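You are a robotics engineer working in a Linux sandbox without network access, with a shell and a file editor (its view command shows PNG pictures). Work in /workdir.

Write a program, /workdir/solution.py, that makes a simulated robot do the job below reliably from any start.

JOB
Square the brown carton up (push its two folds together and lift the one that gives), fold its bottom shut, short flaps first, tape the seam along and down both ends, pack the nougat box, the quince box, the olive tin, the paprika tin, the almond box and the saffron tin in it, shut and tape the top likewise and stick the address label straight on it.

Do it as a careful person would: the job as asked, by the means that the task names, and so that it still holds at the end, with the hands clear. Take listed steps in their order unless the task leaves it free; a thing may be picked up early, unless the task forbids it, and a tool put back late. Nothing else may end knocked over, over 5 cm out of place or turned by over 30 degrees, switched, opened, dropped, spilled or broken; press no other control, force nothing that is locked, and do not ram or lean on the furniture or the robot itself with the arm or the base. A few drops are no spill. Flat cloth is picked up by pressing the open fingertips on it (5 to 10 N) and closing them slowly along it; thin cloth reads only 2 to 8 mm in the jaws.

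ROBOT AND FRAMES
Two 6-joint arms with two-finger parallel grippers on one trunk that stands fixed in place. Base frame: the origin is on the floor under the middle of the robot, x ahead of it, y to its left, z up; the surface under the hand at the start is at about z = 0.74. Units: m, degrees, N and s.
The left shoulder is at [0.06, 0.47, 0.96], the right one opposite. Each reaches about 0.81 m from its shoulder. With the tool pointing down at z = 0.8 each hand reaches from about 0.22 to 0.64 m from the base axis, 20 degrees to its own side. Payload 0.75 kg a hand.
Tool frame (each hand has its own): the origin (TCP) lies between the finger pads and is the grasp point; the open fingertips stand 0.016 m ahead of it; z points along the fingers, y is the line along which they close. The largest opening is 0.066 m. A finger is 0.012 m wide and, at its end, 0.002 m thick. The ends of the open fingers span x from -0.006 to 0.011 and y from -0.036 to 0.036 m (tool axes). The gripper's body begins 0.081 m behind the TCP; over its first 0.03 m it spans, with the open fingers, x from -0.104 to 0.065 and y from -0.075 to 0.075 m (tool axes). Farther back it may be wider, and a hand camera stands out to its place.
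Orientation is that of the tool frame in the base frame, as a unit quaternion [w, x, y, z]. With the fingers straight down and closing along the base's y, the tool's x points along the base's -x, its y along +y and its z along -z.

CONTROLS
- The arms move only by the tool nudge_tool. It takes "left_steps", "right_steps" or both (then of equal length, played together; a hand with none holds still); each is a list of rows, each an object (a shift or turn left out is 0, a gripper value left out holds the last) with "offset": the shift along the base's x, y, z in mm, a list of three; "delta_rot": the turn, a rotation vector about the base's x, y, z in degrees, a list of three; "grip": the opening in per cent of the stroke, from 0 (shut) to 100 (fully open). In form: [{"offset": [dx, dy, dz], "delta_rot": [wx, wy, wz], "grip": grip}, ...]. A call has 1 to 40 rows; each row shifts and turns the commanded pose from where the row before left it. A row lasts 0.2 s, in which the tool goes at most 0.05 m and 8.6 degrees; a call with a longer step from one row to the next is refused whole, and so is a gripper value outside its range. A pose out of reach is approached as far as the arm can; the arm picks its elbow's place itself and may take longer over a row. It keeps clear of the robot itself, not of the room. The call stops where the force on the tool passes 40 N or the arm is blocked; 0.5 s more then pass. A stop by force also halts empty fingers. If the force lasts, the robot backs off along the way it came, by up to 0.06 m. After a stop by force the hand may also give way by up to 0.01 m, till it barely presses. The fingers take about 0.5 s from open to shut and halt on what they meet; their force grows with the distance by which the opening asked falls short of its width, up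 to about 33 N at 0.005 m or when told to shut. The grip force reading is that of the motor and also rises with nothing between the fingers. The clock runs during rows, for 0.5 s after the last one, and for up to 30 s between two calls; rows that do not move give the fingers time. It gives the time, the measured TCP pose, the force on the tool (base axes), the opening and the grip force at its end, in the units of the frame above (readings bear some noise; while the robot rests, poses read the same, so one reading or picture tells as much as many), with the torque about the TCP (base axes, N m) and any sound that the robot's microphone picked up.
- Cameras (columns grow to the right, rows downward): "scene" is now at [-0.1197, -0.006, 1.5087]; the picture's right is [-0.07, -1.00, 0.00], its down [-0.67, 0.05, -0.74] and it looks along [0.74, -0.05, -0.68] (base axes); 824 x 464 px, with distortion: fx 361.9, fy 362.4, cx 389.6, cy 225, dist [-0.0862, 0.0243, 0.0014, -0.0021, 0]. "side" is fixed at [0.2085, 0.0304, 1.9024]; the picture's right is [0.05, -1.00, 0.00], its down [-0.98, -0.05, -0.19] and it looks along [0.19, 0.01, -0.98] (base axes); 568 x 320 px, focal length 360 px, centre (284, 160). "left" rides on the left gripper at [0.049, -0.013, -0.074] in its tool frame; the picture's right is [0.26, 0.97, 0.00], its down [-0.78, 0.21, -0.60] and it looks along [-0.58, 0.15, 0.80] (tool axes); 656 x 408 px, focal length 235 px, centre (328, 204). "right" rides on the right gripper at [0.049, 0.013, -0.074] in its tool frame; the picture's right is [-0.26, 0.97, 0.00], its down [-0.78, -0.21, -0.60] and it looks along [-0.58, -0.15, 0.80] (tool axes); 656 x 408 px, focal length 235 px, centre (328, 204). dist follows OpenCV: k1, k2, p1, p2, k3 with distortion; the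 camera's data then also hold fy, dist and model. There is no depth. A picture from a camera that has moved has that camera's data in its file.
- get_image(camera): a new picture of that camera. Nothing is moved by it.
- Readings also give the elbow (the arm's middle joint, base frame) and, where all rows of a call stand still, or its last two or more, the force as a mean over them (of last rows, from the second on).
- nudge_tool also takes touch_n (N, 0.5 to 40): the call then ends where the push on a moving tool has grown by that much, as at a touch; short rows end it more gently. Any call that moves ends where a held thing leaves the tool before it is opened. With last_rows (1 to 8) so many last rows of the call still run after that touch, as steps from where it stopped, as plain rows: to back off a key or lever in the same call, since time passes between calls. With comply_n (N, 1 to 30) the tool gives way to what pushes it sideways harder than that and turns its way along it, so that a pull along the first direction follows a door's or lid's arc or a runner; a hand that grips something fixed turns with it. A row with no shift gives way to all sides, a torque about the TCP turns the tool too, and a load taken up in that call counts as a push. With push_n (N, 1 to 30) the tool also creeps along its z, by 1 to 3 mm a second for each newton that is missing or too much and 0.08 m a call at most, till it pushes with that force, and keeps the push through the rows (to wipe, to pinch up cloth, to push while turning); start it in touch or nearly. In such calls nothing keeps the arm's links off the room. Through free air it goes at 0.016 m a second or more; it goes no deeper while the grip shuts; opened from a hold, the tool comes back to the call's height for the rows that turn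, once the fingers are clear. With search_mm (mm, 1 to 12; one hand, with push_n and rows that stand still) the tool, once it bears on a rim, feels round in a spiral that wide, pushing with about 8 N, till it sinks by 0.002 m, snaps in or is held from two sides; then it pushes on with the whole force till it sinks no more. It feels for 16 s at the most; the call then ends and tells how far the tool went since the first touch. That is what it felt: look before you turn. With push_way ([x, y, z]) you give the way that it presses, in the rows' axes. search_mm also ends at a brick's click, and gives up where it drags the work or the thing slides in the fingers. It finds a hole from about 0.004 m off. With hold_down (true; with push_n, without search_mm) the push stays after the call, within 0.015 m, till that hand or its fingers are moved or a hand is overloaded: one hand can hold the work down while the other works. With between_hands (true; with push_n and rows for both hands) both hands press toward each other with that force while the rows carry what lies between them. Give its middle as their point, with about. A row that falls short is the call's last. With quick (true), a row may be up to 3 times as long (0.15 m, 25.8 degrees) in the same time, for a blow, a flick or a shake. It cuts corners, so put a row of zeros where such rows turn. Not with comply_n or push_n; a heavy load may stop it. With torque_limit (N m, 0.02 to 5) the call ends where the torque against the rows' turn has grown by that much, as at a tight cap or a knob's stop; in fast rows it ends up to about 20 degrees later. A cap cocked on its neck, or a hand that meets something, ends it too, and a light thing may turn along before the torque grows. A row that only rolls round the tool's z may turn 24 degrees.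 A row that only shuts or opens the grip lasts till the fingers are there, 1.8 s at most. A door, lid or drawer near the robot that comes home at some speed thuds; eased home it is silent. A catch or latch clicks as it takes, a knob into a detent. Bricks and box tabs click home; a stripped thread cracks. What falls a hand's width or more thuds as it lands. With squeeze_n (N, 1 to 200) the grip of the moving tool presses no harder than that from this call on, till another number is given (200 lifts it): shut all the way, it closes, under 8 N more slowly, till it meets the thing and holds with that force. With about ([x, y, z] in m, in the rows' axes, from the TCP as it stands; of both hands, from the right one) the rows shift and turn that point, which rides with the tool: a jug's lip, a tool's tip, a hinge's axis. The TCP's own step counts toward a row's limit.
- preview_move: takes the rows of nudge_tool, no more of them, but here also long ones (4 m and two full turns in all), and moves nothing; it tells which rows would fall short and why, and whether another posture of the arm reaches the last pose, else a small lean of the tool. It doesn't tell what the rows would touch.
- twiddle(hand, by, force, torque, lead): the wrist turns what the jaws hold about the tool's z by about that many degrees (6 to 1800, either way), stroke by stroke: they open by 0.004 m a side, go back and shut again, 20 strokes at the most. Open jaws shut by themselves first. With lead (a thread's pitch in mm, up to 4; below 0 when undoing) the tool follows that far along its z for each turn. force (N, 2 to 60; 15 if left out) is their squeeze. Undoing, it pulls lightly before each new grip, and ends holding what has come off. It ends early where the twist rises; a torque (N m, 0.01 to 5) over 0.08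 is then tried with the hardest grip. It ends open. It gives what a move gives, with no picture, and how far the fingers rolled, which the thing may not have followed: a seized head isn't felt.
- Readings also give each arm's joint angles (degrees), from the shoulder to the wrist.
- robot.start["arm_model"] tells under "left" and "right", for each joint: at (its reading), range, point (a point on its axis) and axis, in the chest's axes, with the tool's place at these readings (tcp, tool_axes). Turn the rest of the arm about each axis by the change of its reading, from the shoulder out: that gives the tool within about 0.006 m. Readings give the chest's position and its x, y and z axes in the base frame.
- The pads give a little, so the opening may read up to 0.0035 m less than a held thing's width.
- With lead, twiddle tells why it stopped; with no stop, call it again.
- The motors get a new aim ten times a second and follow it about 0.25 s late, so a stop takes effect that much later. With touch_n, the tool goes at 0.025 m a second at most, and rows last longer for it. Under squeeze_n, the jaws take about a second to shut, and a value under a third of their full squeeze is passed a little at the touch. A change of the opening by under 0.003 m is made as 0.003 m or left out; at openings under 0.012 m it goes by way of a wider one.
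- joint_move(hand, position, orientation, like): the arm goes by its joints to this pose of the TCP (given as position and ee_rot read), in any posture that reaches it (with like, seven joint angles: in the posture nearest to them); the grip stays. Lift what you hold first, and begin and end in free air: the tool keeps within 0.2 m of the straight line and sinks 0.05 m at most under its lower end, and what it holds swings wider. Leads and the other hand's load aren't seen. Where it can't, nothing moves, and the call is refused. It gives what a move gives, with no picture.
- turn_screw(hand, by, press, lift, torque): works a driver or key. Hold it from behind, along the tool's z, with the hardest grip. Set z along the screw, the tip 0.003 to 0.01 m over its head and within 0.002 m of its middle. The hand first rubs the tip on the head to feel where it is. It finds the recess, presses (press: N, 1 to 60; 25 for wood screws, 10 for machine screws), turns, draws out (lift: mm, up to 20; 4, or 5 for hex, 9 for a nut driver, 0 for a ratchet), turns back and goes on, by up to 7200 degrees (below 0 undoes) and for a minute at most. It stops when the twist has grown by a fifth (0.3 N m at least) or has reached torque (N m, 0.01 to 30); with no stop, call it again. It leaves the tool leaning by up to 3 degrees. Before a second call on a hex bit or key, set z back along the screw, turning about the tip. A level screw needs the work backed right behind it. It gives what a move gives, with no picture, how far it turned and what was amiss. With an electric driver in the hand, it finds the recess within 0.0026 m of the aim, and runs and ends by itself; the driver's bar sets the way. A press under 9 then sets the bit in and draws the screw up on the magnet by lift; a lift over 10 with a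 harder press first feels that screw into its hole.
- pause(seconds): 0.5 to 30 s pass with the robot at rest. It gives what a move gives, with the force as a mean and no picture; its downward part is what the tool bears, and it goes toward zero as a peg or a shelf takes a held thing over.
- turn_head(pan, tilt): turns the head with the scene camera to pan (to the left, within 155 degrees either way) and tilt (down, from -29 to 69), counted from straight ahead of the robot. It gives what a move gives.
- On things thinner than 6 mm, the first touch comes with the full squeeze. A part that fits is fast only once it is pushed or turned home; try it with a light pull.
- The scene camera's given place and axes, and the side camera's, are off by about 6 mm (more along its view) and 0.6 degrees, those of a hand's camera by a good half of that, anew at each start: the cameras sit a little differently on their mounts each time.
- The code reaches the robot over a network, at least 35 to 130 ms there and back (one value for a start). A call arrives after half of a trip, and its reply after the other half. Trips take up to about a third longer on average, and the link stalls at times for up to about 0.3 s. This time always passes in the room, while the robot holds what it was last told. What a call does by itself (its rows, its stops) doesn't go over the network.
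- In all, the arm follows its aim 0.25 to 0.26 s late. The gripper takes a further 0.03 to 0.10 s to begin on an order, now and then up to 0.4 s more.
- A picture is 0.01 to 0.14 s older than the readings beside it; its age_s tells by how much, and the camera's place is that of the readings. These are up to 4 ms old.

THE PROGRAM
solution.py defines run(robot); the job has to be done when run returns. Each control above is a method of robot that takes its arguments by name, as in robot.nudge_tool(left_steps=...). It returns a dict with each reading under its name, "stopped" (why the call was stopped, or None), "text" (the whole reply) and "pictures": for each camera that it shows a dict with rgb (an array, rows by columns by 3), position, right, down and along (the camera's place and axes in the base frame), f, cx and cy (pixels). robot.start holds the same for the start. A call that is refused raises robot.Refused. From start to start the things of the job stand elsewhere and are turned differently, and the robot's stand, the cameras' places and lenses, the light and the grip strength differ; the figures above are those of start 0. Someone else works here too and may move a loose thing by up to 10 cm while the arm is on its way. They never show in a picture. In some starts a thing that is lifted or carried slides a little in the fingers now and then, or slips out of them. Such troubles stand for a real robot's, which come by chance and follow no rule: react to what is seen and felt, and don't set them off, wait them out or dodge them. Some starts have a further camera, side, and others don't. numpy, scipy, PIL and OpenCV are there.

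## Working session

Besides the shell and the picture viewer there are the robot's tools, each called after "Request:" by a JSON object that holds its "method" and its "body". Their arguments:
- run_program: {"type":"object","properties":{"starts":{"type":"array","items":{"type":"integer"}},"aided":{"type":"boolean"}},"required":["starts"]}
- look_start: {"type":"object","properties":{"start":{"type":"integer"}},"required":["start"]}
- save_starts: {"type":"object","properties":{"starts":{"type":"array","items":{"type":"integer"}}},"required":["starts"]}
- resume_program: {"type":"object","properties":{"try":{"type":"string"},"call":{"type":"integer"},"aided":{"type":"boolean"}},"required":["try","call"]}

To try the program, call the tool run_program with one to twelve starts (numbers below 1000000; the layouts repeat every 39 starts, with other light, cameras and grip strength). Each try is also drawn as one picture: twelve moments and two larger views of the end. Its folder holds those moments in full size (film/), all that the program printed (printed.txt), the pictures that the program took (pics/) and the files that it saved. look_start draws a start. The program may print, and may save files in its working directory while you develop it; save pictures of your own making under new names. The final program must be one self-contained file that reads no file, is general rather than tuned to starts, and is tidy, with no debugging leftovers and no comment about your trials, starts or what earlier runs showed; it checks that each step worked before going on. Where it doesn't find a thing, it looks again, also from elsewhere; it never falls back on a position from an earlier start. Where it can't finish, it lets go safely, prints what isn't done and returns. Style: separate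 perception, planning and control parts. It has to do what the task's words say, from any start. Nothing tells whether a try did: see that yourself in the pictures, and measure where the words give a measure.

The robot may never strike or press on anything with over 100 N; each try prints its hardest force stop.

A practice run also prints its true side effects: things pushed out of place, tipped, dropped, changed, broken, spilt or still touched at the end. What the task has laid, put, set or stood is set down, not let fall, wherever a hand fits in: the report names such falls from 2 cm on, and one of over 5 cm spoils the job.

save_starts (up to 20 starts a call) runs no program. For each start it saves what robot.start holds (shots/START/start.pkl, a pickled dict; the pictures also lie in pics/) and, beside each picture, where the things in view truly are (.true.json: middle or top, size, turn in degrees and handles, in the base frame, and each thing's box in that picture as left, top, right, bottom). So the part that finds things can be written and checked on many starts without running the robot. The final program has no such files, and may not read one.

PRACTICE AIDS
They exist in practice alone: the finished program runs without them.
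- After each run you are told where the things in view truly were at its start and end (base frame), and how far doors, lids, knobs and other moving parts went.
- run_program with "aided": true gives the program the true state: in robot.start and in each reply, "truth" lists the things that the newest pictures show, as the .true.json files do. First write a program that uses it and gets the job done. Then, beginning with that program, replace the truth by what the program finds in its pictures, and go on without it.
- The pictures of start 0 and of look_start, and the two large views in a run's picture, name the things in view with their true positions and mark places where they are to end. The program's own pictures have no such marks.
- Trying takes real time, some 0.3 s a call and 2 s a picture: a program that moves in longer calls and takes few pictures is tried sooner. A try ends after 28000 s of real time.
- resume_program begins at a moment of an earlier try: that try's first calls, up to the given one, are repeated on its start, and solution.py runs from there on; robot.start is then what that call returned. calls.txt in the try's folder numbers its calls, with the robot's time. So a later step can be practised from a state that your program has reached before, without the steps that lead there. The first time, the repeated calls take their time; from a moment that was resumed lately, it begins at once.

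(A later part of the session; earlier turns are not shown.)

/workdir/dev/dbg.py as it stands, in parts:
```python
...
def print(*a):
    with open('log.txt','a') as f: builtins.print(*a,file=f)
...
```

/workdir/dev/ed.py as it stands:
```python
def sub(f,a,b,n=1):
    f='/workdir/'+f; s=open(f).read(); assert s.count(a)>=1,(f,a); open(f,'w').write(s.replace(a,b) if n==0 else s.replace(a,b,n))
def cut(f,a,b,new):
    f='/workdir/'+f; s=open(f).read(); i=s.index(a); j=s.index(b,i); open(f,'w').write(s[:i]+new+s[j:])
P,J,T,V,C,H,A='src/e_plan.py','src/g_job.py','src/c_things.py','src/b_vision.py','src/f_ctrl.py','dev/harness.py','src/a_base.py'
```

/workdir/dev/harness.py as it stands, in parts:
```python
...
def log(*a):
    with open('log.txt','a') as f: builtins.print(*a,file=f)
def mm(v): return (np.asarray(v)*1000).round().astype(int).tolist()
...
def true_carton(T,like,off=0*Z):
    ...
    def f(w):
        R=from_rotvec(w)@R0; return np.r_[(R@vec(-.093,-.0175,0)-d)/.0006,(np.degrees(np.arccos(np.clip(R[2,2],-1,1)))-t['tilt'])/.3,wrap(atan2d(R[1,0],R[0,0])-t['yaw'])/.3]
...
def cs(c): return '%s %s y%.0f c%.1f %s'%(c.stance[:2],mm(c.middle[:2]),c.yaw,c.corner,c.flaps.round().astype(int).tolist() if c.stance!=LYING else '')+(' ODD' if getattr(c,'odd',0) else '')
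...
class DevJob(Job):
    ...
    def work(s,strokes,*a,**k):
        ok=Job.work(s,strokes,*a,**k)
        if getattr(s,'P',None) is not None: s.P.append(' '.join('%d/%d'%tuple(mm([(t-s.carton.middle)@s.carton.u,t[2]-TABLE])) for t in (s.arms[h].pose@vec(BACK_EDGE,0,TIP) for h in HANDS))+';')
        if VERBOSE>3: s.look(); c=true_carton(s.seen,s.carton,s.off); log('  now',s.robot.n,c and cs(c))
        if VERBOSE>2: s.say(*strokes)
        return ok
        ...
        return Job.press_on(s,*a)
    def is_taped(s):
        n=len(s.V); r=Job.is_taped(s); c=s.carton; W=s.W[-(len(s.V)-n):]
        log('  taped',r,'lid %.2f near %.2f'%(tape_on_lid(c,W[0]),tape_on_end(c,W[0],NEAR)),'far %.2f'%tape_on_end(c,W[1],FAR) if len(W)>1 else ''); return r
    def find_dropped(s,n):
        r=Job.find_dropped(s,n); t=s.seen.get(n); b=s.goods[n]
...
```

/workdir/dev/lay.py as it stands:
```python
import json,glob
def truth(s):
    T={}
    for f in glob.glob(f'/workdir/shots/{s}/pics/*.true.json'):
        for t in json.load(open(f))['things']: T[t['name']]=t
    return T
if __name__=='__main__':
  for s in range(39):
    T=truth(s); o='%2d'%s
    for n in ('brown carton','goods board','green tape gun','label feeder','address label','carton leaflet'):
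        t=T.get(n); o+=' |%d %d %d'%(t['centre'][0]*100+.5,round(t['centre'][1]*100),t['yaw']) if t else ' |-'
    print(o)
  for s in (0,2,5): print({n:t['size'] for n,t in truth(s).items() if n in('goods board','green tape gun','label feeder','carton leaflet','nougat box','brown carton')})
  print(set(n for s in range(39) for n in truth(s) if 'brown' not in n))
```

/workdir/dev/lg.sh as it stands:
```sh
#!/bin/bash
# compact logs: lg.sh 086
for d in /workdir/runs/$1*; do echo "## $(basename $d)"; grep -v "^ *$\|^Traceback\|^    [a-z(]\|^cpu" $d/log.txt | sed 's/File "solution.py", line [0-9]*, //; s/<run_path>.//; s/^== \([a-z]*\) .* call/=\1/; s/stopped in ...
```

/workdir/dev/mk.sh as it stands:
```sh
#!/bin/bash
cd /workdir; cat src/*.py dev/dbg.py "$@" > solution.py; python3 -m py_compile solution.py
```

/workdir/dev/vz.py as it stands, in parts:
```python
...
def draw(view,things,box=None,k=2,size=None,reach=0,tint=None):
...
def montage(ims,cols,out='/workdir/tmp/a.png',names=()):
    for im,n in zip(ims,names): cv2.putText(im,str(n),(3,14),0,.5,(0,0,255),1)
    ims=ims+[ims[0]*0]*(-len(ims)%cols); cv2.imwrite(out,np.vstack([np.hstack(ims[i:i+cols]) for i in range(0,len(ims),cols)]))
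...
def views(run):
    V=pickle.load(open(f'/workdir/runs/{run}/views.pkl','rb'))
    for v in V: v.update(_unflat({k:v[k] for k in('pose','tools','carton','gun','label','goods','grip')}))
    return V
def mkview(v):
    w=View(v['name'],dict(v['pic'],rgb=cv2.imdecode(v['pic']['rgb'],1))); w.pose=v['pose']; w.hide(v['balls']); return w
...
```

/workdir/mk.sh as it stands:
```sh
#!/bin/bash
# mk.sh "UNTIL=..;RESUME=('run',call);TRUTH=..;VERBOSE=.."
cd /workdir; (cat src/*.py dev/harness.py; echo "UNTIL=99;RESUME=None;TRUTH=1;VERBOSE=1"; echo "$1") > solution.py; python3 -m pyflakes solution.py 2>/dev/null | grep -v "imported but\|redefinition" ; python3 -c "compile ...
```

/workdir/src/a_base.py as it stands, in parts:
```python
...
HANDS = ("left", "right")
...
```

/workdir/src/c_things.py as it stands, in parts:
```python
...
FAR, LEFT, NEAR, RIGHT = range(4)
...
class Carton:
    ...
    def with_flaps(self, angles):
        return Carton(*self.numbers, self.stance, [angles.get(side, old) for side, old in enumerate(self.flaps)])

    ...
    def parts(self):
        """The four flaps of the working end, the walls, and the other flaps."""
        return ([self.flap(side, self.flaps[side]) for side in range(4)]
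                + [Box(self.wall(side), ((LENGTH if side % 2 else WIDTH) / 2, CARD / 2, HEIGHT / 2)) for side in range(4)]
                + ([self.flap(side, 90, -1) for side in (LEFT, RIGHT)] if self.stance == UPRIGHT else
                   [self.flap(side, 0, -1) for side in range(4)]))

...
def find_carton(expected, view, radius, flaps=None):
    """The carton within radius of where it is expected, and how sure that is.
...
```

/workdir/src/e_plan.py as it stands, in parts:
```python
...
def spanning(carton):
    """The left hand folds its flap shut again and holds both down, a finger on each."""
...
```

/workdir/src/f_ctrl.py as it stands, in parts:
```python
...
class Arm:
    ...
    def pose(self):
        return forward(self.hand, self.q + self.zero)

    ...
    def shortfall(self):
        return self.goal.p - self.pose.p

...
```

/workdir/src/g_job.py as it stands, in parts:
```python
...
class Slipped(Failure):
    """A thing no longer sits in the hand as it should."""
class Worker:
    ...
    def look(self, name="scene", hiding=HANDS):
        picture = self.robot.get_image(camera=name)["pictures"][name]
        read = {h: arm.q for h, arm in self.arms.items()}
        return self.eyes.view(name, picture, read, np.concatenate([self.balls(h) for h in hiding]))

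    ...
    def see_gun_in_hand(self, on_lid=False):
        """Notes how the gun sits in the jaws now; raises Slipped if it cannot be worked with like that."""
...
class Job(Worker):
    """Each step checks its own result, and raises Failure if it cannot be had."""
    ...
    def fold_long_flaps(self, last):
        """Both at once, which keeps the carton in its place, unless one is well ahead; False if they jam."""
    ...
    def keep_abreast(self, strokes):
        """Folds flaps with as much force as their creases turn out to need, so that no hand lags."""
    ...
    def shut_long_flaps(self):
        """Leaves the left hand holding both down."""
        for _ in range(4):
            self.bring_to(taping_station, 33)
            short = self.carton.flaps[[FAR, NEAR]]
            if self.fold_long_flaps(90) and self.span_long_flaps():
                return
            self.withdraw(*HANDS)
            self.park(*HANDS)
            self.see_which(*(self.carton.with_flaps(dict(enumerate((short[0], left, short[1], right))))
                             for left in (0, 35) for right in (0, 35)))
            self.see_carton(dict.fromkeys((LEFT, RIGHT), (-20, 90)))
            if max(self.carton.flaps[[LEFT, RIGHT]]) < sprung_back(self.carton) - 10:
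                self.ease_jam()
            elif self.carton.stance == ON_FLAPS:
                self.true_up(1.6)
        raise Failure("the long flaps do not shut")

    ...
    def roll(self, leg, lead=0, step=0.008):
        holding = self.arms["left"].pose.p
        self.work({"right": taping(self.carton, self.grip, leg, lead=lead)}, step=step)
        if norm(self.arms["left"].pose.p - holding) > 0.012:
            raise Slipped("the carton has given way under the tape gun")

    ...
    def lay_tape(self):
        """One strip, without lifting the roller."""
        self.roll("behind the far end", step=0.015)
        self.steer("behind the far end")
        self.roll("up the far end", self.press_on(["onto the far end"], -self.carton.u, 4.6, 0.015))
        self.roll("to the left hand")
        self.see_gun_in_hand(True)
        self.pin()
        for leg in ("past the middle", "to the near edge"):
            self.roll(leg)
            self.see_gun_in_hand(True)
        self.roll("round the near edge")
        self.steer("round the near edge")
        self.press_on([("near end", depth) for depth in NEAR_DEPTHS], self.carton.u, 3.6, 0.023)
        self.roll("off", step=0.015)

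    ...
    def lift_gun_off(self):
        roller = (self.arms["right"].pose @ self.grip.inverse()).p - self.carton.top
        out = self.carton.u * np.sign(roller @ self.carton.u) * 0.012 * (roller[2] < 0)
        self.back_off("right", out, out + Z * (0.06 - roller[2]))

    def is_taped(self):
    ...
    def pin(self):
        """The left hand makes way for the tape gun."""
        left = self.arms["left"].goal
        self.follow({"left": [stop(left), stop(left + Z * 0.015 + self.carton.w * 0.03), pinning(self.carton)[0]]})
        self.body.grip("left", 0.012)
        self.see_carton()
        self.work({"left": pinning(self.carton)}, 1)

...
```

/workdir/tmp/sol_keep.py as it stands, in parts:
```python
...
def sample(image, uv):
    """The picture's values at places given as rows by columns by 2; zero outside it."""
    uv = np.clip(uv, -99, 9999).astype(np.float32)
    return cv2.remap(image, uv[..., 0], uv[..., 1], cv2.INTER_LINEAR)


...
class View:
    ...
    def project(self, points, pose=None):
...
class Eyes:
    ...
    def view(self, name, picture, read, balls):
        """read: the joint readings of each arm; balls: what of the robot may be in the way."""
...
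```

```bash
cd /workdir && export PYTHONPATH=dev:tmp:$PYTHONPATH OMP_NUM_THREADS=1 && grep -n "^def find_carton" -A34 src/c_things.py; cat > tmp/q2.py <<'EOF'
from vz import *
import sys,glob,os
from multiprocessing import Pool
def one(d):
    run=os.path.basename(d); o=[]
    for v in views(run):
        if 'pin' in v['by'][:3] and v['name']=='scene':
            w=mkview(v); c=v['carton']
            r=[find_carton(c.with_flaps({RIGHT:a}),w,.02) for a in (90,40)]; f=find_carton(c,w,.02,{RIGHT:(15,92)})
            o.append('%s %.2f/%.2f free %d %.2f'%(c.stance[:2],r[0][1],r[1][1],f[0].flaps[RIGHT],f[1]))
    return o and run[:3]+run[9:]+' '+' | '.join(o)
if __name__=='__main__':
    for o in Pool().map(one,sorted(d for r in sys.argv[1:] for d in glob.glob('runs/%s_*'%r) if os.path.exists(d+'/views.pkl'))): o and print(o)
EOF
python3 tmp/q2.py 107 109
```

```text
120:def find_carton(expected, view, radius, flaps=None):
121-    """The carton within radius of where it is expected, and how sure that is.
122-
123-    flaps: for each side whose flap may have moved, the least and the greatest angle.
124-    """
125-    colour = brown if expected.corner < 15 else card
126-    tint, flaps, turn = colour(view), flaps or {}, min(90, 15 + 400 * radius)
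127-    place, _ = match(view, tint, expected.model, expected.middle, radius, expected.yaw + np.arange(-turn, turn + 1, 4), 0.004)
128-    x, _ = fit(expected.model, np.r_[place, expected.corner], (0.008, 0.008, 4, 3), [view], colour, (6, 4, 3))
129-    carton = expected.moved(x)
130-    spread = np.r_[0.004, 0.004, 2, 3, [5 if side in flaps else 2 for side in range(4)]]
131-    for _ in range(2 if flaps else 1):
132-        for side, (least, most) in flaps.items():
133-            carton = max((carton.with_flaps({side: a}) for a in np.arange(most, least - 1, -4)),
134-                         key=lambda c: evidence(c, view, tint) - 50 * wrong_shade(c, view, side)
135-                         - min(0.1 * abs(c.flaps[side] - expected.flaps[side]), 3))
136-        x, backing = fit(lambda x: Carton(*x[:4], expected.stance, x[4:]).parts(), np.r_[carton.numbers, carton.flaps],
137-                         spread, [view], colour, (3, 2, 2), prior=np.r_[carton.numbers[:3], expected.corner, carton.flaps])
138-        carton = Carton(*x[:4], expected.stance, x[4:])
139-    return carton, backing
140-
141-
142-def find_lying_carton(expected, view):
143-    """The carton on its side, however far it stands open."""
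144-    def score(corner):
145-        guess = Carton(*expected.numbers[:3], corner, LYING)
146-        place, likeness = match(view, brown(view), guess.model, guess.middle, 0.1, guess.yaw + np.arange(-24, 25, 6), 0.005)
147-        return likeness, guess.moved(place)
148-
149-    guesses = sorted(map(score, (2, 20, 40, 55, 70, 82, 91, 100)), key=lambda item: -item[0])
150-    return max((find_carton(guess, view, 0.01) for _, guess in guesses[:3]),
151-               key=lambda item: item[1] - min(0.015 * abs(item[0].corner - expected.corner), 0.1))
152-
153-
154-GOODS = {  # size, and hue, its tolerance and least saturation
107130 on 0.89/0.88 free 86 0.89 | up 0.98/0.99 free 85 0.98
107133 on 0.93/0.84 free 69 0.85 | up 0.96/0.96 free 65 0.97
107137 on 0.84/0.90 free 86 0.86 | up 0.92/0.93 free 85 0.92
107237 on 0.84/0.79 free 85 0.84 | on 0.85/0.85 free 63 0.85 | up 0.96/0.97 free 39 0.97
109158 on 0.87/0.84 free 88 0.86 | up 0.95/0.95 free 38 0.95
109166 on 0.91/0.90 free 86 0.91 | up 0.94/0.94 free 85 0.94
109167 on 0.90/0.91 free 86 0.90 | up 0.97/0.99 free 86 0.99
109168 on 0.89/0.88 free 87 0.89 | up 0.96/0.99 free 87 0.96
109173 on 0.87/0.87 free 85 0.86 | up 0.99/0.99 free 86 0.99
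109174 on 0.93/0.94 free 86 0.93 | up 0.88/0.88 free 86 0.88
109175 on 0.85/0.81 free 87 0.84 | up 0.93/0.93 free 87 0.93
109177 on 0.96/0.94 free 86 0.94 | up 0.95/0.94 free 86 0.95
```

```bash
cd /workdir && export PYTHONPATH=dev:tmp:$PYTHONPATH OMP_NUM_THREADS=1 && cat > tmp/q3.py <<'EOF'
from vz import *
ims=[];N=[]
for run in ('107_start133','107_start237','109_start158','109_start166'):
    for v in views(run):
        if 'pin' in v['by'][:3] and v['name']=='scene':
            c=true_carton(v['T'],v['carton'].with_flaps(dict.fromkeys(range(4),-99)),v['off']); print(run,v['n'],c and cs(c))
            w=mkview(v); w.clear[:]=1; p=w.project(v['carton'].top); r=100
            if len(ims)<8: ims.append(draw(w,[],np.r_[p-(r,r),p+(r,r*.9)],size=(330,315))); N.append(run[-3:]+' %d'%v['n'])
montage(ims,4,names=N)
EOF
python3 tmp/q3.py; grep -n "^def wrong_shade" -A16 src/c_things.py;  grep -n "^def evidence" -A12 src/*.py
```

```text
107_start133 210 on [356, -47] y35 c89.8 [92, 90, 92, 90]
107_start133 486 up [386, -32] y29 c90.1 [-99, 91, 94, 91]
107_start237 317 on [349, -58] y33 c87.9 [90, 90, 90, 90]
107_start237 401 on [348, -58] y32 c87.8 [90, 90, 90, 90]
107_start237 679 up [384, -48] y34 c91.2 [-99, 90, 91, 90]
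109_start158 408 on [353, -59] y33 c89.6 [92, 90, 92, 90]
109_start158 681 up [362, -39] y35 c90.4 [90, 90, 90, 41]
109_start166 183 on [351, -57] y34 c88.6 [90, 90, 90, 90]
109_start166 455 up [373, -27] y33 c90.8 [-99, 90, 93, 91]
108:def wrong_shade(carton, view, side):
109-    """How much brighter or darker a flap shows than its slope allows: the light comes from above."""
110-    parts, eye = carton.parts(), view.pose.p
111-    flap = parts[side]
112-    face = flap.pose.R[:, 1] * np.sign((eye - flap.pose.p) @ flap.pose.R[:, 1])
113-    points = flap.pose @ (flap.half * [(x, 0, z) for x in np.linspace(-0.8, 0.8, 7) for z in (-0.5, 0, 0.5)]) + face * 0.003
114-    uv = view.project(points)[None]
115-    seen = ~np.any([part.blocks(eye, points) for part in parts], axis=0) & (sample(view.clear, uv)[0] > 0.99)
116-    shade = np.median(sample(view.value, uv)[0, seen]) if seen.sum() > 3 else np.nan
117-    return np.nan_to_num(np.clip(abs(shade - 0.33 - 0.45 * max(face[2], 0)) - 0.08, 0, 0.2))
118-
119-
120-def find_carton(expected, view, radius, flaps=None):
121-    """The carton within radius of where it is expected, and how sure that is.
122-
123-    flaps: for each side whose flap may have moved, the least and the greatest angle.
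124-    """
src/c_things.py:101:def evidence(carton, view, tint):
src/c_things.py-102-    """How much of this carton's edges the view shows, less what it lacks; edges that coincide count once."""
src/c_things.py-103-    outline = Outline(carton.parts(), view).search(2, tint)
src/c_things.py-104-    _, cell, crowd = np.unique(np.int32(outline.uv // 3), axis=0, return_inverse=True, return_counts=True)
src/c_things.py-105-    return ((np.minimum(outline.strength, 0.6) * np.exp(-outline.offset ** 2 / 2.5) - 0.12) / crowd[cell.ravel()]).sum()
src/c_things.py-106-
src/c_things.py-107-
src/c_things.py-108-def wrong_shade(carton, view, side):
src/c_things.py-109-    """How much brighter or darker a flap shows than its slope allows: the light comes from above."""
src/c_things.py-110-    parts, eye = carton.parts(), view.pose.p
src/c_things.py-111-    flap = parts[side]
src/c_things.py-112-    face = flap.pose.R[:, 1] * np.sign((eye - flap.pose.p) @ flap.pose.R[:, 1])
src/c_things.py-113-    points = flap.pose @ (flap.half * [(x, 0, z) for x in np.linspace(-0.8, 0.8, 7) for z in (-0.5, 0, 0.5)]) + face * 0.003
```

View /workdir/tmp/a.png

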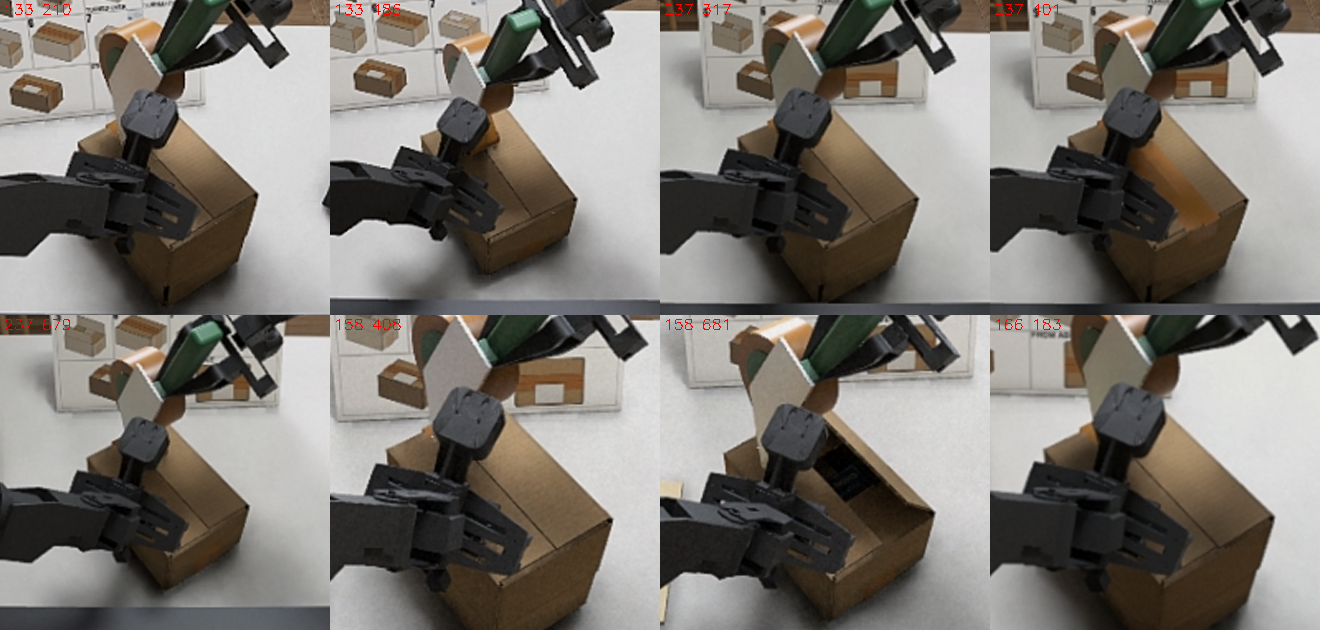

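```bash
cd /workdir && export PYTHONPATH=dev:tmp:$PYTHONPATH OMP_NUM_THREADS=1 && grep -n "^def tape_on_lid" -B14 -A26 src/c_things.py; cat > tmp/q2.py <<'EOF'
from vz import *
import sys,glob,os
def one(d):
    run=os.path.basename(d); o=[]
    for v in views(run):
        if 'pin' in v['by'][:3] and v['name']=='scene':
            w=mkview(v); c=v['carton']
            P=np.array([c.top+c.u*a-c.w*b for a in np.linspace(-.03,.02,6) for b in (.03,.04,.05)]); uv=w.project(P)[None]; s=sample(w.clear,uv)[0]>.99
            o.append('%d:%.2f'%(s.sum(),np.median(sample(w.value,uv)[0][s]) if s.any() else -1))
    return o and run[:3]+run[9:]+' '+' '.join(o)
print(' | '.join(o for o in map(one,sorted(d for r in sys.argv[1:] for d in glob.glob('runs/%s_*'%r) if os.path.exists(d+'/views.pkl'))) if o))
EOF
python3 tmp/q2.py 10[0-9] 09[0-9]
```

```text
338-    best = (scores - np.minimum(0.02 * ((slips / (0.004, 1, 0.003, 6, 4, 3)) ** 2).sum(1), 0.15)).argmax()
339-    x, _ = fit(model, slips[best], (0.003, 0.001, 0.002, 1.5, 2, 2), [view], None, (2, 2), screens=screens)
340-    return slid(x), scores[best]
341-
342-
343-def tape_contrast(view, middle, along, across):
344-    """How much the colour of a patch on the seam differs from that of the card on both its sides."""
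345-    grid = np.stack(np.meshgrid(np.linspace(-0.004, 0.004, 4), np.linspace(-0.007, 0.007, 7)), -1) @ np.array([along, across])
346-    shades = [np.log(np.median(sample(view.rgb, view.project(middle + across * aside + grid)), (0, 1)) + 0.02)
347-              for aside in (-0.046, -0.009, 0.009, 0.046)]
348-    step = (shades[1] + shades[2] - shades[0] - shades[3]) / 2
349-    return norm(step - step.mean())
350-
351-
352:def tape_on_lid(carton, view):
353-    """Glare may hide a part of it."""
354-    return np.median([tape_contrast(view, carton.top + carton.u * along, carton.u, carton.w) for along in np.linspace(-0.09, 0.09, 7)])
355-
356-
357-def tape_on_end(carton, view, side):
358-    wall = carton.wall(side)
359-    return min(tape_contrast(view, wall @ vec(0, CARD / 2, HEIGHT / 2 - depth), Z, wall.R[:, 0]) for depth in (0.018, 0.03))
360-
361-
362-LABEL = vec(0.09, 0.06, 0)
363-LABEL_HEIGHT = TABLE + 0.0755
364-FEEDER = vec(0.1086, 0.118, 0.074)
365-
366-
367-def feeder_parts(x):
368-    """The label and the feeder under it, from the label's middle and the way into the feeder; a fourth number raises them."""
369-    label = Pose(vec(x[0], x[1], LABEL_HEIGHT + sum(x[3:])), rot_z(x[2]))
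370-    return [Box(label, LABEL / 2), Box(label @ Pose(vec(0.0425, 0, -0.0385), np.eye(3)), FEEDER / 2)]
371-
372-
373-def slate(view):
374-    bluish = np.maximum(ramp(view.saturation, 0.25, 0.15), ramp(np.abs(wrap(view.hue + 140)), 45, 30))
375-    return np.float32(ramp(view.value, 0.74, 0.6) * bluish)
376-
377-
378-def find_feeder(views, middle, radius):
09079 17:0.81 | 09081 18:0.73 18:0.73 | 09083 17:0.71 | 09084 17:0.74 | 09086 15:0.73 | 09087 16:0.84 18:0.76 | 096100 17:0.71 | 096101 15:0.74 | 09690 17:0.76 | 09691 16:0.78 | 09692 18:0.87 18:0.80 18:0.81 18:0.80 18:0.80 | 09696 17:0.76 | 09697 18:0.82 | 09698 17:0.78 | 09699 17:0.72 | 09892 18:0.81 | 101102 15:0.80 | 101103 16:0.78 | 101104 18:0.77 18:0.71 | 101106 17:0.77 | 101108 16:0.77 17:0.71 | 101110 17:0.70 | 101111 18:0.77 | 104114 18:0.76 18:0.76 18:0.76 18:0.73 | 104115 16:0.24 18:0.84 18:0.78 | 104116 18:0.09 17:0.08 17:0.75 18:0.69 | 104117 18:0.78 | 104118 17:0.09 17:0.76 18:0.73 | 104119 15:0.66 | 104120 17:0.83 18:0.07 18:0.68 | 104121 18:0.77 13:0.74 | 104122 17:0.82 | 104123 18:0.72 17:0.71 | 104124 16:0.74 15:0.72 | 104125 17:0.74 17:0.73 | 107130 17:0.71 17:0.71 | 107133 17:0.73 18:0.70 | 107137 17:0.74 18:0.68 | 107237 17:0.65 18:0.66 17:0.56 | 109158 17:0.69 18:0.04 | 109166 17:0.72 18:0.67 | 109167 16:0.81 18:0.78 | 109168 18:0.73 18:0.72 | 109173 16:0.74 18:0.73 | 109174 17:0.73 18:0.73 | 109175 17:0.77 18:0.72 | 109177 17:0.69 18:0.68
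```

```bash
cd /workdir && export PYTHONPATH=dev:tmp:$PYTHONPATH OMP_NUM_THREADS=1 && cat > tmp/e.py <<'EOF'
from ed import *
sub(T,'''def tape_contrast(view, middle, along, across):''','''def gapes(carton, view):
    """Whether the dark inside shows where the right flap should lie."""
    points = [carton.top + carton.u * along - carton.w * aside for along in np.linspace(-0.03, 0.02, 6) for aside in (0.03, 0.04, 0.05)]
    return np.median(sample(view.value, view.project(np.array(points))[None])) < 0.36


def tape_contrast(view, middle, along, across):''')
sub(J,'''        self.roll("to the left hand")
        self.see_gun_in_hand(True)
        self.pin()
''','''        self.see_gun_in_hand(True)
        self.roll("to the left hand")
        self.see_gun_in_hand(True)
        self.pin()
        if gapes(self.carton, self.look()):
            raise Slipped("the right flap has come up beside the tape gun")
''')
sub(J,'''        out = self.carton.u * np.sign(roller @ self.carton.u) * 0.012 * (roller[2] < 0)
''','''        out = self.carton.u * np.sign(roller @ self.carton.u) * 0.012 * (roller[2] < 0)
        self.room.things["carton"] = self.carton.with_flaps({LEFT: 35, RIGHT: 35}).parts()
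''')
sub(J,'''            if self.fold_long_flaps(90) and self.span_long_flaps():''','''            if self.fold_long_flaps(90) and self.body.right.shortfall[2] < 0.006 and self.span_long_flaps():''')
sub(H,'''    def is_taped(s):''','''    def keep_abreast(s,strokes):
        s.K=[]; r=Job.keep_abreast(s,strokes); log('   abreast',s.robot.n,list(strokes)[-1][0]*(len(strokes)==1),*s.K,'z',*[mm(s.arms[h].shortfall[2]) for h in HANDS]); s.K=None; return r
    def span_long_flaps(s):
        r=Job.span_long_flaps(s); m=s.arms['left'].pose.p-spanning(s.carton)[-1][0].p; t=true_carton(s.seen,s.carton,s.off)
        log('   span',r,mm([m@s.carton.w,m[2]]),t and 'c%.1f %d %d'%(t.corner,*t.flaps[[1,3]])); return r
    def lift_gun_off(s): log('   lift off',s.robot.n,sys.exc_info()[1]); Job.lift_gun_off(s)
    def is_taped(s):''')
sub(H,'''        if VERBOSE>3: s.look()''','''        if getattr(s,'K',None) is not None: s.K.append('%.1f/%d'%(s.body.right.overload,1000*s.body.right.shortfall@s.carton.w))
        if VERBOSE>3: s.look()''')
sub(H,'''        log('  taped',r,''','''        if not r or VERBOSE: log('  taped',r,''')
sub(H,'''len(W)>1 else ''); return r''','''len(W)>1 else '')
        return r''')
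EOF
python3 tmp/e.py; ./mk.sh "UNTIL=11;RESUME=None;TRUTH=0;VERBOSE=0"; sed -i 's/cut -c1-${2:-170}/grep -v "^flat\\|POP [0-9N]\\| ? \\|^ *lying.* d \\[\\|^ *lay_ready.* d \\[" | cut -c1-${2:-170}/' dev/lg.sh; tail -1 dev/lg.sh | tail -c 200
```

```text
e//' | awk '/^=/{printf "%s%s ", (p?"":""), $0; p=1; next} {if(p)print ""; p=0; print}END{print ""}' | grep -v "^flat\|POP [0-9N]\| ? \|^ *lying.* d \[\|^ *lay_ready.* d \[" | cut -c1-${2:-170}; done
```

Request:
{"method": "run_program", "body": {"starts": [161,170,152,171,172,178,179,180,181,183,184,185], "aided": true}}

```text
start 161: the program ran to its end; ended at 1034 s after 521 calls; force stops 0; side effects: none; picture: runs/112_start161/film.png
truly, at the start (base frame, m): brown carton middle [0.439, 0.016, 0.742], turned -106.0 degrees; nougat box middle [0.361, 0.262, 0.762], turned 131.0 degrees; brown carton inside top [0.399, 0.028, 0.813], turned -106.0 degrees; quince box middle [0.455, 0.275, 0.767], turned 131.0 degrees; olive tin middle [0.387, 0.354, 0.765], turned 131.0 degrees; paprika tin middle [0.522, 0.321, 0.77], turned 131.0 degrees; almond box middle [0.447, 0.406, 0.768], turned 131.0 degrees; saffron tin middle [0.533, 0.406, 0.762], turned 131.0 degrees; address label middle [0.38, -0.476, 0.815], turned -87.0 degrees; goods board middle [0.436, 0.328, 0.745], turned 131.0 degrees; brown carton back bottom flap middle [0.32, -0.095, 0.751], turned to 0.0 degrees (shut 90.0, open 0.0); brown carton front bottom flap middle [0.359, 0.039, 0.742], turned to 0.0 degrees (shut 90.0, open 0.0); brown carton left bottom flap middle [0.372, 0.072, 0.748], turned to 0.0 degrees (shut 90.0, open 0.0); brown carton back wall middle [0.401, -0.118, 0.751], turned to 178.0 degrees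 (shut 90.0, open 0.0); brown carton left wall middle [0.449, 0.05, 0.748], turned to 2.0 degrees (shut 90.0, open 0.0); brown carton back top flap middle [0.481, -0.141, 0.751], turned to 0.0 degrees (shut 90.0, open 0.0)
truly, at the end (base frame, m): brown carton middle [0.329, 0.042, 0.79], turned 31.0 degrees; nougat box middle [0.417, 0.009, 0.759], turned -59.0 degrees; brown carton inside top [0.366, -0.02, 0.748], turned 31.0 degrees; quince box middle [0.387, -0.044, 0.76], turned 109.0 degrees; olive tin middle [0.301, -0.032, 0.762], turned -61.0 degrees; paprika tin middle [0.349, 0.012, 0.763], turned 120.0 degrees; almond box middle [0.377, -0.043, 0.795], turned -59.0 degrees; saffron tin middle [0.349, 0.012, 0.795], turned 121.0 degrees; address label middle [0.383, -0.049, 0.84], turned -56.0 degrees; label feeder middle [0.418, -0.475, 0.777], turned -87.0 degrees; green tape gun middle [0.425, -0.306, 0.769], turned -8.0 degrees; goods board middle [0.436, 0.328, 0.745], turned 131.0 degrees
truly, parts that move: brown carton back bottom flap turns from 90 (shut) to 0 (open) degrees: 0 at the start, -10.1 to 90.6 on the way, 90 at the end; brown carton front bottom flap turns from 90 (shut) to 0 (open) degrees: 0 at the start, -1.6 to 90.6 on the way, 90 at the end; brown carton left bottom flap turns from 90 (shut) to 0 (open) degrees: 0 at the start, 0 to 139.7 on the way, 89.7 at the end; brown carton back wall turns from 90 (shut) to 0 (open) degrees: 178 at the start, 45 to 178 on the way, 90.6 at the end; brown carton left wall turns from 90 (shut) to 0 (open) degrees: 2 at the start, 2 to 135 on the way, 89.4 at the end; brown carton back top flap turns from 90 (shut) to 0 (open) degrees: 0 at the start, -125.7 to 90.5 on the way, 90.4 at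 the end; brown carton left top flap turns from 90 (shut) to 0 (open) degrees: 0 at the start, -1.5 to 139.2 on the way, 90.8 at the end; brown carton front top flap turns from 90 (shut) to 0 (open) degrees: 0 at the start, -123 to 90.5 on the way, 90.4 at the end

start 170: the program ran to its end; ended at 1187 s after 621 calls; force stops 1, the hardest at 40 N; side effects: none; picture: runs/112_start170/film.png
truly, at the start (base frame, m): brown carton middle [0.46, 0.067, 0.742], turned -98.0 degrees; nougat box middle [0.54, 0.489, 0.762], turned -28.0 degrees; brown carton inside top [0.418, 0.073, 0.813], turned -98.0 degrees; quince box middle [0.456, 0.443, 0.767], turned -28.0 degrees; olive tin middle [0.547, 0.394, 0.765], turned -28.0 degrees; paprika tin middle [0.409, 0.378, 0.77], turned -28.0 degrees; almond box middle [0.509, 0.324, 0.768], turned -28.0 degrees; saffron tin middle [0.429, 0.294, 0.762], turned -28.0 degrees; address label middle [0.517, -0.44, 0.815], turned -121.0 degrees; brown carton back bottom flap middle [0.358, -0.06, 0.751], turned to 0.0 degrees (shut 90.0, open 0.0); brown carton front bottom flap middle [0.377, 0.078, 0.742], turned to 0.0 degrees (shut 90.0, open 0.0); goods board middle [0.492, 0.401, 0.745], turned -28.0 degrees; brown carton left bottom flap middle [0.385, 0.113, 0.748], turned to 0.0 degrees (shut 90.0, open 0.0); brown carton back wall middle [0.441, -0.071, 0.751], turned to 178.0 degrees (shut 90.0, open 0.0); brown carton left wall middle [0.465, 0.102, 0.748], turned to 2.0 degrees (shut 90.0, open 0.0); brown carton back top flap middle [0.524, -0.083, 0.751], turned to 0.0 degrees (shut 90.0, open 0.0)
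truly, at the end (base frame, m): brown carton middle [0.35, 0.037, 0.79], turned 29.0 degrees; nougat box middle [0.436, -0.001, 0.759], turned 119.0 degrees; brown carton inside top [0.384, -0.026, 0.748], turned 29.0 degrees; paprika tin middle [0.368, 0.008, 0.763], turned -61.0 degrees; almond box middle [0.401, -0.05, 0.795], turned -61.0 degrees; address label middle [0.404, -0.057, 0.84], turned -61.0 degrees; label feeder middle [0.55, -0.459, 0.777], turned -121.0 degrees; goods board middle [0.492, 0.401, 0.745], turned -28.0 degrees; green tape gun middle [0.552, -0.254, 0.769], turned 18.0 degrees
truly, parts that move: brown carton back bottom flap turns from 90 (shut) to 0 (open) degrees: 0 at the start, -10.1 to 90.6 on the way, 90 at the end; brown carton front bottom flap turns from 90 (shut) to 0 (open) degrees: 0 at the start, -1.6 to 90.6 on the way, 90 at the end; brown carton left bottom flap turns from 90 (shut) to 0 (open) degrees: 0 at the start, 0 to 139.1 on the way, 89.7 at the end; brown carton back wall turns from 90 (shut) to 0 (open) degrees: 178 at the start, 45 to 178 on the way, 90.3 at the end; brown carton left wall turns from 90 (shut) to 0 (open) degrees: 2 at the start, 2 to 135 on the way, 89.7 at the end; brown carton back top flap turns from 90 (shut) to 0 (open) degrees: 0 at the start, -128.3 to 90.6 on the way, 90.5 at the end; brown carton left top flap turns from 90 (shut) to 0 (open) degrees: 0 at the start, 0 to 139 on the way, 92.2 at the end; brown carton front top flap turns from 90 (shut) to 0 (open) degrees: 0 at the start, -118.4 to 90.6 on the way, 90.5 at the end

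start 152: the program ran to its end; ended at 1257 s after 616 calls; force stops 0; side effects: none; picture: runs/112_start152/film.png
truly, at the start (base frame, m): brown carton middle [0.365, 0.212, 0.742], turned -77.0 degrees; nougat box middle [0.397, 0.609, 0.762], turned 4.0 degrees; brown carton inside top [0.324, 0.202, 0.813], turned -77.0 degrees; quince box middle [0.351, 0.526, 0.767], turned 4.0 degrees; olive tin middle [0.455, 0.533, 0.765], turned 4.0 degrees; paprika tin middle [0.346, 0.446, 0.77], turned 4.0 degrees; almond box middle [0.46, 0.453, 0.768], turned 4.0 degrees; saffron tin middle [0.407, 0.385, 0.762], turned 4.0 degrees; address label middle [0.431, -0.337, 0.815], turned -123.0 degrees; brown carton back bottom flap middle [0.316, 0.056, 0.751], turned to 0.0 degrees (shut 90.0, open 0.0); brown carton back wall middle [0.397, 0.076, 0.751], turned to 178.0 degrees (shut 90.0, open 0.0); brown carton front bottom flap middle [0.283, 0.192, 0.742], turned to 0.0 degrees (shut 90.0, open 0.0); brown carton left bottom flap middle [0.279, 0.227, 0.748], turned to 0.0 degrees (shut 90.0, open 0.0); brown carton back top flap middle [0.479, 0.095, 0.751], turned to 0.0 degrees (shut 90.0, open 0.0); green tape gun middle [0.426, -0.142, 0.769], turned -13.0 degrees; brown carton left wall middle [0.357, 0.246, 0.748], turned to 2.0 degrees (shut 90.0, open 0.0)
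truly, at the end (base frame, m): brown carton middle [0.311, 0.141, 0.79], turned 35.0 degrees; nougat box middle [0.4, 0.11, 0.759], turned 123.0 degrees; brown carton inside top [0.352, 0.082, 0.748], turned 35.0 degrees; quince box middle [0.365, 0.061, 0.76], turned 126.0 degrees; olive tin middle [0.292, 0.071, 0.762], turned 130.0 degrees; paprika tin middle [0.329, 0.113, 0.763], turned 125.0 degrees; almond box middle [0.368, 0.059, 0.795], turned -55.0 degrees; saffron tin middle [0.326, 0.11, 0.795], turned -54.0 degrees; address label middle [0.38, 0.056, 0.84], turned -56.0 degrees; goods board middle [0.404, 0.51, 0.745], turned 4.0 degrees; label feeder middle [0.463, -0.358, 0.777], turned -123.0 degrees; brown carton right top flap middle [0.41, 0.123, 0.833], turned to 92.1 degrees (shut 90.0, open 0.0); brown carton front top flap middle [0.331, 0.112, 0.838], turned to 90.5 degrees (shut 90.0, open 0.0); brown carton right wall middle [0.439, 0.143, 0.79], turned to 89.8 degrees (shut 90.0, open 0.0)
truly, parts that move: brown carton back bottom flap turns from 90 (shut) to 0 (open) degrees: 0 at the start, -9.7 to 90.6 on the way, 90 at the end; brown carton back wall turns from 90 (shut) to 0 (open) degrees: 178 at the start, 45 to 178 on the way, 90.2 at the end; brown carton front bottom flap turns from 90 (shut) to 0 (open) degrees: 0 at the start, -1.5 to 90.6 on the way, 90 at the end; brown carton left bottom flap turns from 90 (shut) to 0 (open) degrees: 0 at the start, 0 to 143.2 on the way, 89.7 at the end; brown carton back top flap turns from 90 (shut) to 0 (open) degrees: 0 at the start, -120.9 to 90.6 on the way, 90.5 at the end; brown carton left wall turns from 90 (shut) to 0 (open) degrees: 2 at the start, 2 to 135 on the way, 89.8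 at the end; brown carton left top flap turns from 90 (shut) to 0 (open) degrees: 0 at the start, 0 to 139.2 on the way, 92 at the end; brown carton front top flap turns from 90 (shut) to 0 (open) degrees: 0 at the start, -122.7 to 90.6 on the way, 90.5 at the end

start 171: the program ran to its end; ended at 1193 s after 594 calls; force stops 0; side effects: none; picture: runs/112_start171/film.png
truly, at the start (base frame, m): brown carton middle [0.382, 0.17, 0.742], turned -70.0 degrees; nougat box middle [0.626, 0.5, 0.762], turned -95.0 degrees; brown carton inside top [0.343, 0.156, 0.813], turned -70.0 degrees; quince box middle [0.552, 0.559, 0.767], turned -95.0 degrees; olive tin middle [0.542, 0.455, 0.765], turned -95.0 degrees; paprika tin middle [0.473, 0.576, 0.77], turned -95.0 degrees; almond box middle [0.462, 0.463, 0.768], turned -95.0 degrees; saffron tin middle [0.404, 0.526, 0.762], turned -95.0 degrees; address label middle [0.452, -0.326, 0.815], turned -112.0 degrees; brown carton back bottom flap middle [0.351, 0.01, 0.751], turned to 0.0 degrees (shut 90.0, open 0.0); brown carton front bottom flap middle [0.304, 0.142, 0.742], turned to 0.0 degrees (shut 90.0, open 0.0); brown carton left bottom flap middle [0.295, 0.176, 0.748], turned to 0.0 degrees (shut 90.0, open 0.0); brown carton back wall middle [0.43, 0.038, 0.751], turned to 178.0 degrees (shut 90.0, open 0.0); brown carton left wall middle [0.371, 0.203, 0.748], turned to 2.0 degrees (shut 90.0, open 0.0); brown carton back top flap middle [0.509, 0.067, 0.751], turned to 0.0 degrees (shut 90.0, open 0.0); green tape gun middle [0.423, -0.158, 0.769], turned 2.0 degrees
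truly, at the end (base frame, m): brown carton middle [0.318, 0.102, 0.79], turned 34.0 degrees; nougat box middle [0.409, 0.074, 0.759], turned 123.0 degrees; brown carton inside top [0.358, 0.043, 0.748], turned 34.0 degrees; quince box middle [0.383, 0.02, 0.762], turned 114.0 degrees; olive tin middle [0.298, 0.025, 0.762], turned -57.0 degrees; paprika tin middle [0.339, 0.074, 0.763], turned 126.0 degrees; almond box middle [0.371, 0.018, 0.796], turned 123.0 degrees; saffron tin middle [0.342, 0.073, 0.795], turned -57.0 degrees; address label middle [0.379, 0.014, 0.84], turned -56.0 degrees; label feeder middle [0.487, -0.34, 0.777], turned -112.0 degrees; goods board middle [0.527, 0.509, 0.745], turned -95.0 degrees; green tape gun middle [0.428, -0.155, 0.769], turned 2.0 degrees
truly, parts that move: brown carton back bottom flap turns from 90 (shut) to 0 (open) degrees: 0 at the start, -9 to 90.5 on the way, 90 at the end; brown carton front bottom flap turns from 90 (shut) to 0 (open) degrees: 0 at the start, -0.3 to 90.5 on the way, 90 at the end; brown carton left bottom flap turns from 90 (shut) to 0 (open) degrees: 0 at the start, 0 to 139.5 on the way, 89.7 at the end; brown carton back wall turns from 90 (shut) to 0 (open) degrees: 178 at the start, 45 to 178 on the way, 90.2 at the end; brown carton left wall turns from 90 (shut) to 0 (open) degrees: 2 at the start, 2 to 135 on the way, 89.8 at the end; brown carton back top flap turns from 90 (shut) to 0 (open) degrees: 0 at the start, -128 to 90.6 on the way, 90.5 at the end; brown carton left top flap turns from 90 (shut) to 0 (open) degrees: 0 at the start, -1.3 to 139.4 on the way, 92.5 at the end; brown carton front top flap turns from 90 (shut) to 0 (open) degrees: 0 at the start, -123.7 to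 90.6 on the way, 90.5 at the end

start 172: the program ran to its end; ended at 1216 s after 570 calls; force stops 0; side effects: none; picture: runs/112_start172/film.png
truly, at the start (base frame, m): brown carton middle [0.449, 0.137, 0.742], turned -103.0 degrees; nougat box middle [0.313, 0.413, 0.762], turned 88.0 degrees; brown carton inside top [0.408, 0.147, 0.813], turned -103.0 degrees; quince box middle [0.391, 0.359, 0.767], turned 88.0 degrees; olive tin middle [0.395, 0.463, 0.765], turned 88.0 degrees; paprika tin middle [0.471, 0.346, 0.77], turned 88.0 degrees; almond box middle [0.474, 0.46, 0.768], turned 88.0 degrees; saffron tin middle [0.537, 0.401, 0.762], turned 88.0 degrees; address label middle [0.395, -0.37, 0.815], turned -122.0 degrees; brown carton back bottom flap middle [0.335, 0.021, 0.751], turned to 0.0 degrees (shut 90.0, open 0.0); brown carton back wall middle [0.417, 0.001, 0.751], turned to 178.0 degrees (shut 90.0, open 0.0); brown carton front bottom flap middle [0.368, 0.157, 0.742], turned to 0.0 degrees (shut 90.0, open 0.0); brown carton left bottom flap middle [0.38, 0.19, 0.748], turned to 0.0 degrees (shut 90.0, open 0.0); brown carton back top flap middle [0.498, -0.018, 0.751], turned to 0.0 degrees (shut 90.0, open 0.0); brown carton left wall middle [0.457, 0.171, 0.748], turned to 2.0 degrees (shut 90.0, open 0.0); goods board middle [0.413, 0.41, 0.745], turned 88.0 degrees
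truly, at the end (base frame, m): brown carton middle [0.378, 0.067, 0.79], turned 32.0 degrees; nougat box middle [0.471, 0.031, 0.759], turned -57.0 degrees; quince box middle [0.434, -0.022, 0.76], turned 125.0 degrees; olive tin middle [0.347, -0.031, 0.769], turned 135.0 degrees; paprika tin middle [0.403, 0.039, 0.763], turned 121.0 degrees; almond box middle [0.435, -0.014, 0.795], turned -58.0 degrees; saffron tin middle [0.398, 0.035, 0.795], turned -58.0 degrees; address label middle [0.395, -0.37, 0.815], turned -122.0 degrees; label feeder middle [0.427, -0.39, 0.777], turned -122.0 degrees; goods board middle [0.413, 0.41, 0.745], turned 88.0 degrees; green tape gun middle [0.42, -0.228, 0.769], turned 15.0 degrees; brown carton front top flap middle [0.36, 0.096, 0.848], turned to -74.5 degrees (shut 90.0, open 0.0)
truly, parts that move: brown carton back bottom flap turns from 90 (shut) to 0 (open) degrees: 0 at the start, -8.9 to 90.8 on the way, 90.5 at the end; brown carton back wall turns from 90 (shut) to 0 (open) degrees: 178 at the start, 45 to 178 on the way, 90.3 at the end; brown carton front bottom flap turns from 90 (shut) to 0 (open) degrees: 0 at the start, -1.2 to 90.8 on the way, 90 at the end; brown carton left bottom flap turns from 90 (shut) to 0 (open) degrees: 0 at the start, 0 to 144.6 on the way, 89.7 at the end; brown carton back top flap turns from 90 (shut) to 0 (open) degrees: 0 at the start, -126 to 0.7 on the way, -73.4 at the end; brown carton left wall turns from 90 (shut) to 0 (open) degrees: 2 at the start, 2 to 135 on the way, 89.7 at the end; brown carton front top flap turns from 90 (shut) to 0 (open) degrees: 0 at the start, -127.4 to 1.9 on the way, -74.5 at the end; brown carton left top flap turns from 90 (shut) to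 0 (open) degrees: 0 at the start, 0 to 125.1 on the way, 75.2 at the end

start 178: the program ran to its end; ended at 1048 s after 532 calls; force stops 0; side effects: none; picture: runs/112_start178/film.png
truly, at the start (base frame, m): brown carton middle [0.459, 0.075, 0.742], turned -109.0 degrees; nougat box middle [0.415, 0.494, 0.762], turned 47.0 degrees; brown carton inside top [0.42, 0.088, 0.813], turned -109.0 degrees; quince box middle [0.437, 0.401, 0.767], turned 47.0 degrees; olive tin middle [0.508, 0.476, 0.765], turned 47.0 degrees; paprika tin middle [0.488, 0.339, 0.77], turned 47.0 degrees; almond box middle [0.566, 0.421, 0.768], turned 47.0 degrees; saffron tin middle [0.574, 0.336, 0.762], turned 47.0 degrees; address label middle [0.437, -0.415, 0.815], turned -90.0 degrees; brown carton back bottom flap middle [0.335, -0.031, 0.751], turned to 0.0 degrees (shut 90.0, open 0.0); brown carton back wall middle [0.414, -0.058, 0.751], turned to 178.0 degrees (shut 90.0, open 0.0); brown carton front bottom flap middle [0.38, 0.102, 0.742], turned to 0.0 degrees (shut 90.0, open 0.0); brown carton left bottom flap middle [0.395, 0.134, 0.748], turned to 0.0 degrees (shut 90.0, open 0.0); brown carton left wall middle [0.471, 0.108, 0.748], turned to 2.0 degrees (shut 90.0, open 0.0); brown carton back top flap middle [0.494, -0.085, 0.751], turned to 0.0 degrees (shut 90.0, open 0.0); brown carton front top flap middle [0.539, 0.048, 0.742], turned to 0.0 degrees (shut 90.0, open 0.0)
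truly, at the end (base frame, m): brown carton middle [0.353, 0.036, 0.79], turned 30.0 degrees; nougat box middle [0.441, 0.001, 0.759], turned 120.0 degrees; brown carton inside top [0.388, -0.027, 0.748], turned 30.0 degrees; quince box middle [0.409, -0.052, 0.76], turned 106.0 degrees; olive tin middle [0.325, -0.039, 0.762], turned -57.0 degrees; paprika tin middle [0.369, 0.005, 0.763], turned -60.0 degrees; almond box middle [0.399, -0.048, 0.795], turned 120.0 degrees; saffron tin middle [0.367, 0.008, 0.795], turned -60.0 degrees; address label middle [0.405, -0.056, 0.84], turned -57.0 degrees; label feeder middle [0.475, -0.415, 0.777], turned -90.0 degrees; goods board middle [0.487, 0.425, 0.745], turned 47.0 degrees; green tape gun middle [0.433, -0.268, 0.769], turned 1.0 degrees
truly, parts that move: brown carton back bottom flap turns from 90 (shut) to 0 (open) degrees: 0 at the start, -8.9 to 90.6 on the way, 90 at the end; brown carton back wall turns from 90 (shut) to 0 (open) degrees: 178 at the start, 45 to 178 on the way, 90.4 at the end; brown carton front bottom flap turns from 90 (shut) to 0 (open) degrees: 0 at the start, -1.7 to 90.6 on the way, 90 at the end; brown carton left bottom flap turns from 90 (shut) to 0 (open) degrees: 0 at the start, 0 to 139 on the way, 89.7 at the end; brown carton left wall turns from 90 (shut) to 0 (open) degrees: 2 at the start, 2 to 135 on the way, 89.6 at the end; brown carton back top flap turns from 90 (shut) to 0 (open) degrees: 0 at the start, -125.6 to 90.7 on the way, 90.5 at the end; brown carton front top flap turns from 90 (shut) to 0 (open) degrees: 0 at the start, -124.4 to 90.6 on the way, 90.5 at the end; brown carton left top flap turns from 90 (shut) to 0 (open) degrees: 0 at the start, -2.4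 to 138.7 on the way, 92.8 at the end

start 179: the program ran to its end; ended at 728 s after 365 calls; force stops 0; side effects: none; picture: runs/112_start179/film.png
truly, at the start (base frame, m): brown carton middle [0.396, 0.055, 0.742], turned -116.0 degrees; nougat box middle [0.408, 0.34, 0.762], turned 89.0 degrees; brown carton inside top [0.358, 0.073, 0.813], turned -116.0 degrees; quince box middle [0.487, 0.286, 0.767], turned 89.0 degrees; olive tin middle [0.49, 0.39, 0.765], turned 89.0 degrees; paprika tin middle [0.567, 0.274, 0.77], turned 89.0 degrees; almond box middle [0.57, 0.388, 0.768], turned 89.0 degrees; saffron tin middle [0.632, 0.33, 0.762], turned 89.0 degrees; address label middle [0.487, -0.419, 0.815], turned -86.0 degrees; brown carton back wall middle [0.334, -0.071, 0.751], turned to 178.0 degrees (shut 90.0, open 0.0); brown carton back bottom flap middle [0.259, -0.034, 0.751], turned to 0.0 degrees (shut 90.0, open 0.0); brown carton back top flap middle [0.41, -0.108, 0.751], turned to 0.0 degrees (shut 90.0, open 0.0); brown carton left wall middle [0.411, 0.086, 0.748], turned to 2.0 degrees (shut 90.0, open 0.0); brown carton front bottom flap middle [0.321, 0.091, 0.742], turned to 0.0 degrees (shut 90.0, open 0.0); brown carton front top flap middle [0.471, 0.018, 0.742], turned to 0.0 degrees (shut 90.0, open 0.0); brown carton left bottom flap middle [0.34, 0.121, 0.748], turned to 0.0 degrees (shut 90.0, open 0.0)
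truly, at the end (base frame, m): brown carton middle [0.376, 0.049, 0.79], turned 36.0 degrees; nougat box middle [0.482, 0.018, 0.759], turned 125.0 degrees; brown carton inside top [0.418, -0.009, 0.748], turned 36.0 degrees; quince box middle [0.444, -0.031, 0.761], turned 114.0 degrees; olive tin middle [0.357, -0.026, 0.762], turned -52.0 degrees; paprika tin middle [0.398, 0.022, 0.764], turned 125.0 degrees; almond box middle [0.57, 0.39, 0.768], turned 89.0 degrees; saffron tin middle [0.632, 0.33, 0.762], turned 89.0 degrees; address label middle [0.487, -0.419, 0.815], turned -86.0 degrees; label feeder middle [0.525, -0.417, 0.777], turned -86.0 degrees; goods board middle [0.508, 0.337, 0.745], turned 89.0 degrees; green tape gun middle [0.434, -0.251, 0.769], turned 0.0 degrees; brown carton left top flap middle [0.332, -0.072, 0.87], turned to -1.5 degrees (shut 90.0, open 0.0); brown carton front top flap middle [0.356, 0.077, 0.849], turned to -71.4 degrees (shut 90.0, open 0.0)
truly, parts that move: brown carton back wall turns from 90 (shut) to 0 (open) degrees: 178 at the start, 45 to 178 on the way, 90.6 at the end; brown carton back bottom flap turns from 90 (shut) to 0 (open) degrees: 0 at the start, -10 to 90.7 on the way, 90.3 at the end; brown carton back top flap turns from 90 (shut) to 0 (open) degrees: 0 at the start, -125.1 to 0.2 on the way, -72.9 at the end; brown carton left wall turns from 90 (shut) to 0 (open) degrees: 2 at the start, 2 to 135 on the way, 89.4 at the end; brown carton front bottom flap turns from 90 (shut) to 0 (open) degrees: 0 at the start, -1.9 to 90.6 on the way, 90.3 at the end; brown carton front top flap turns from 90 (shut) to 0 (open) degrees: 0 at the start, -122.1 to 2 on the way, -71.4 at the end; brown carton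 left bottom flap turns from 90 (shut) to 0 (open) degrees: 0 at the start, 0 to 139.8 on the way, 90 at the end; brown carton left top flap turns from 90 (shut) to 0 (open) degrees: 0 at the start, -1.7 to 0 on the way, -1.5 at the end

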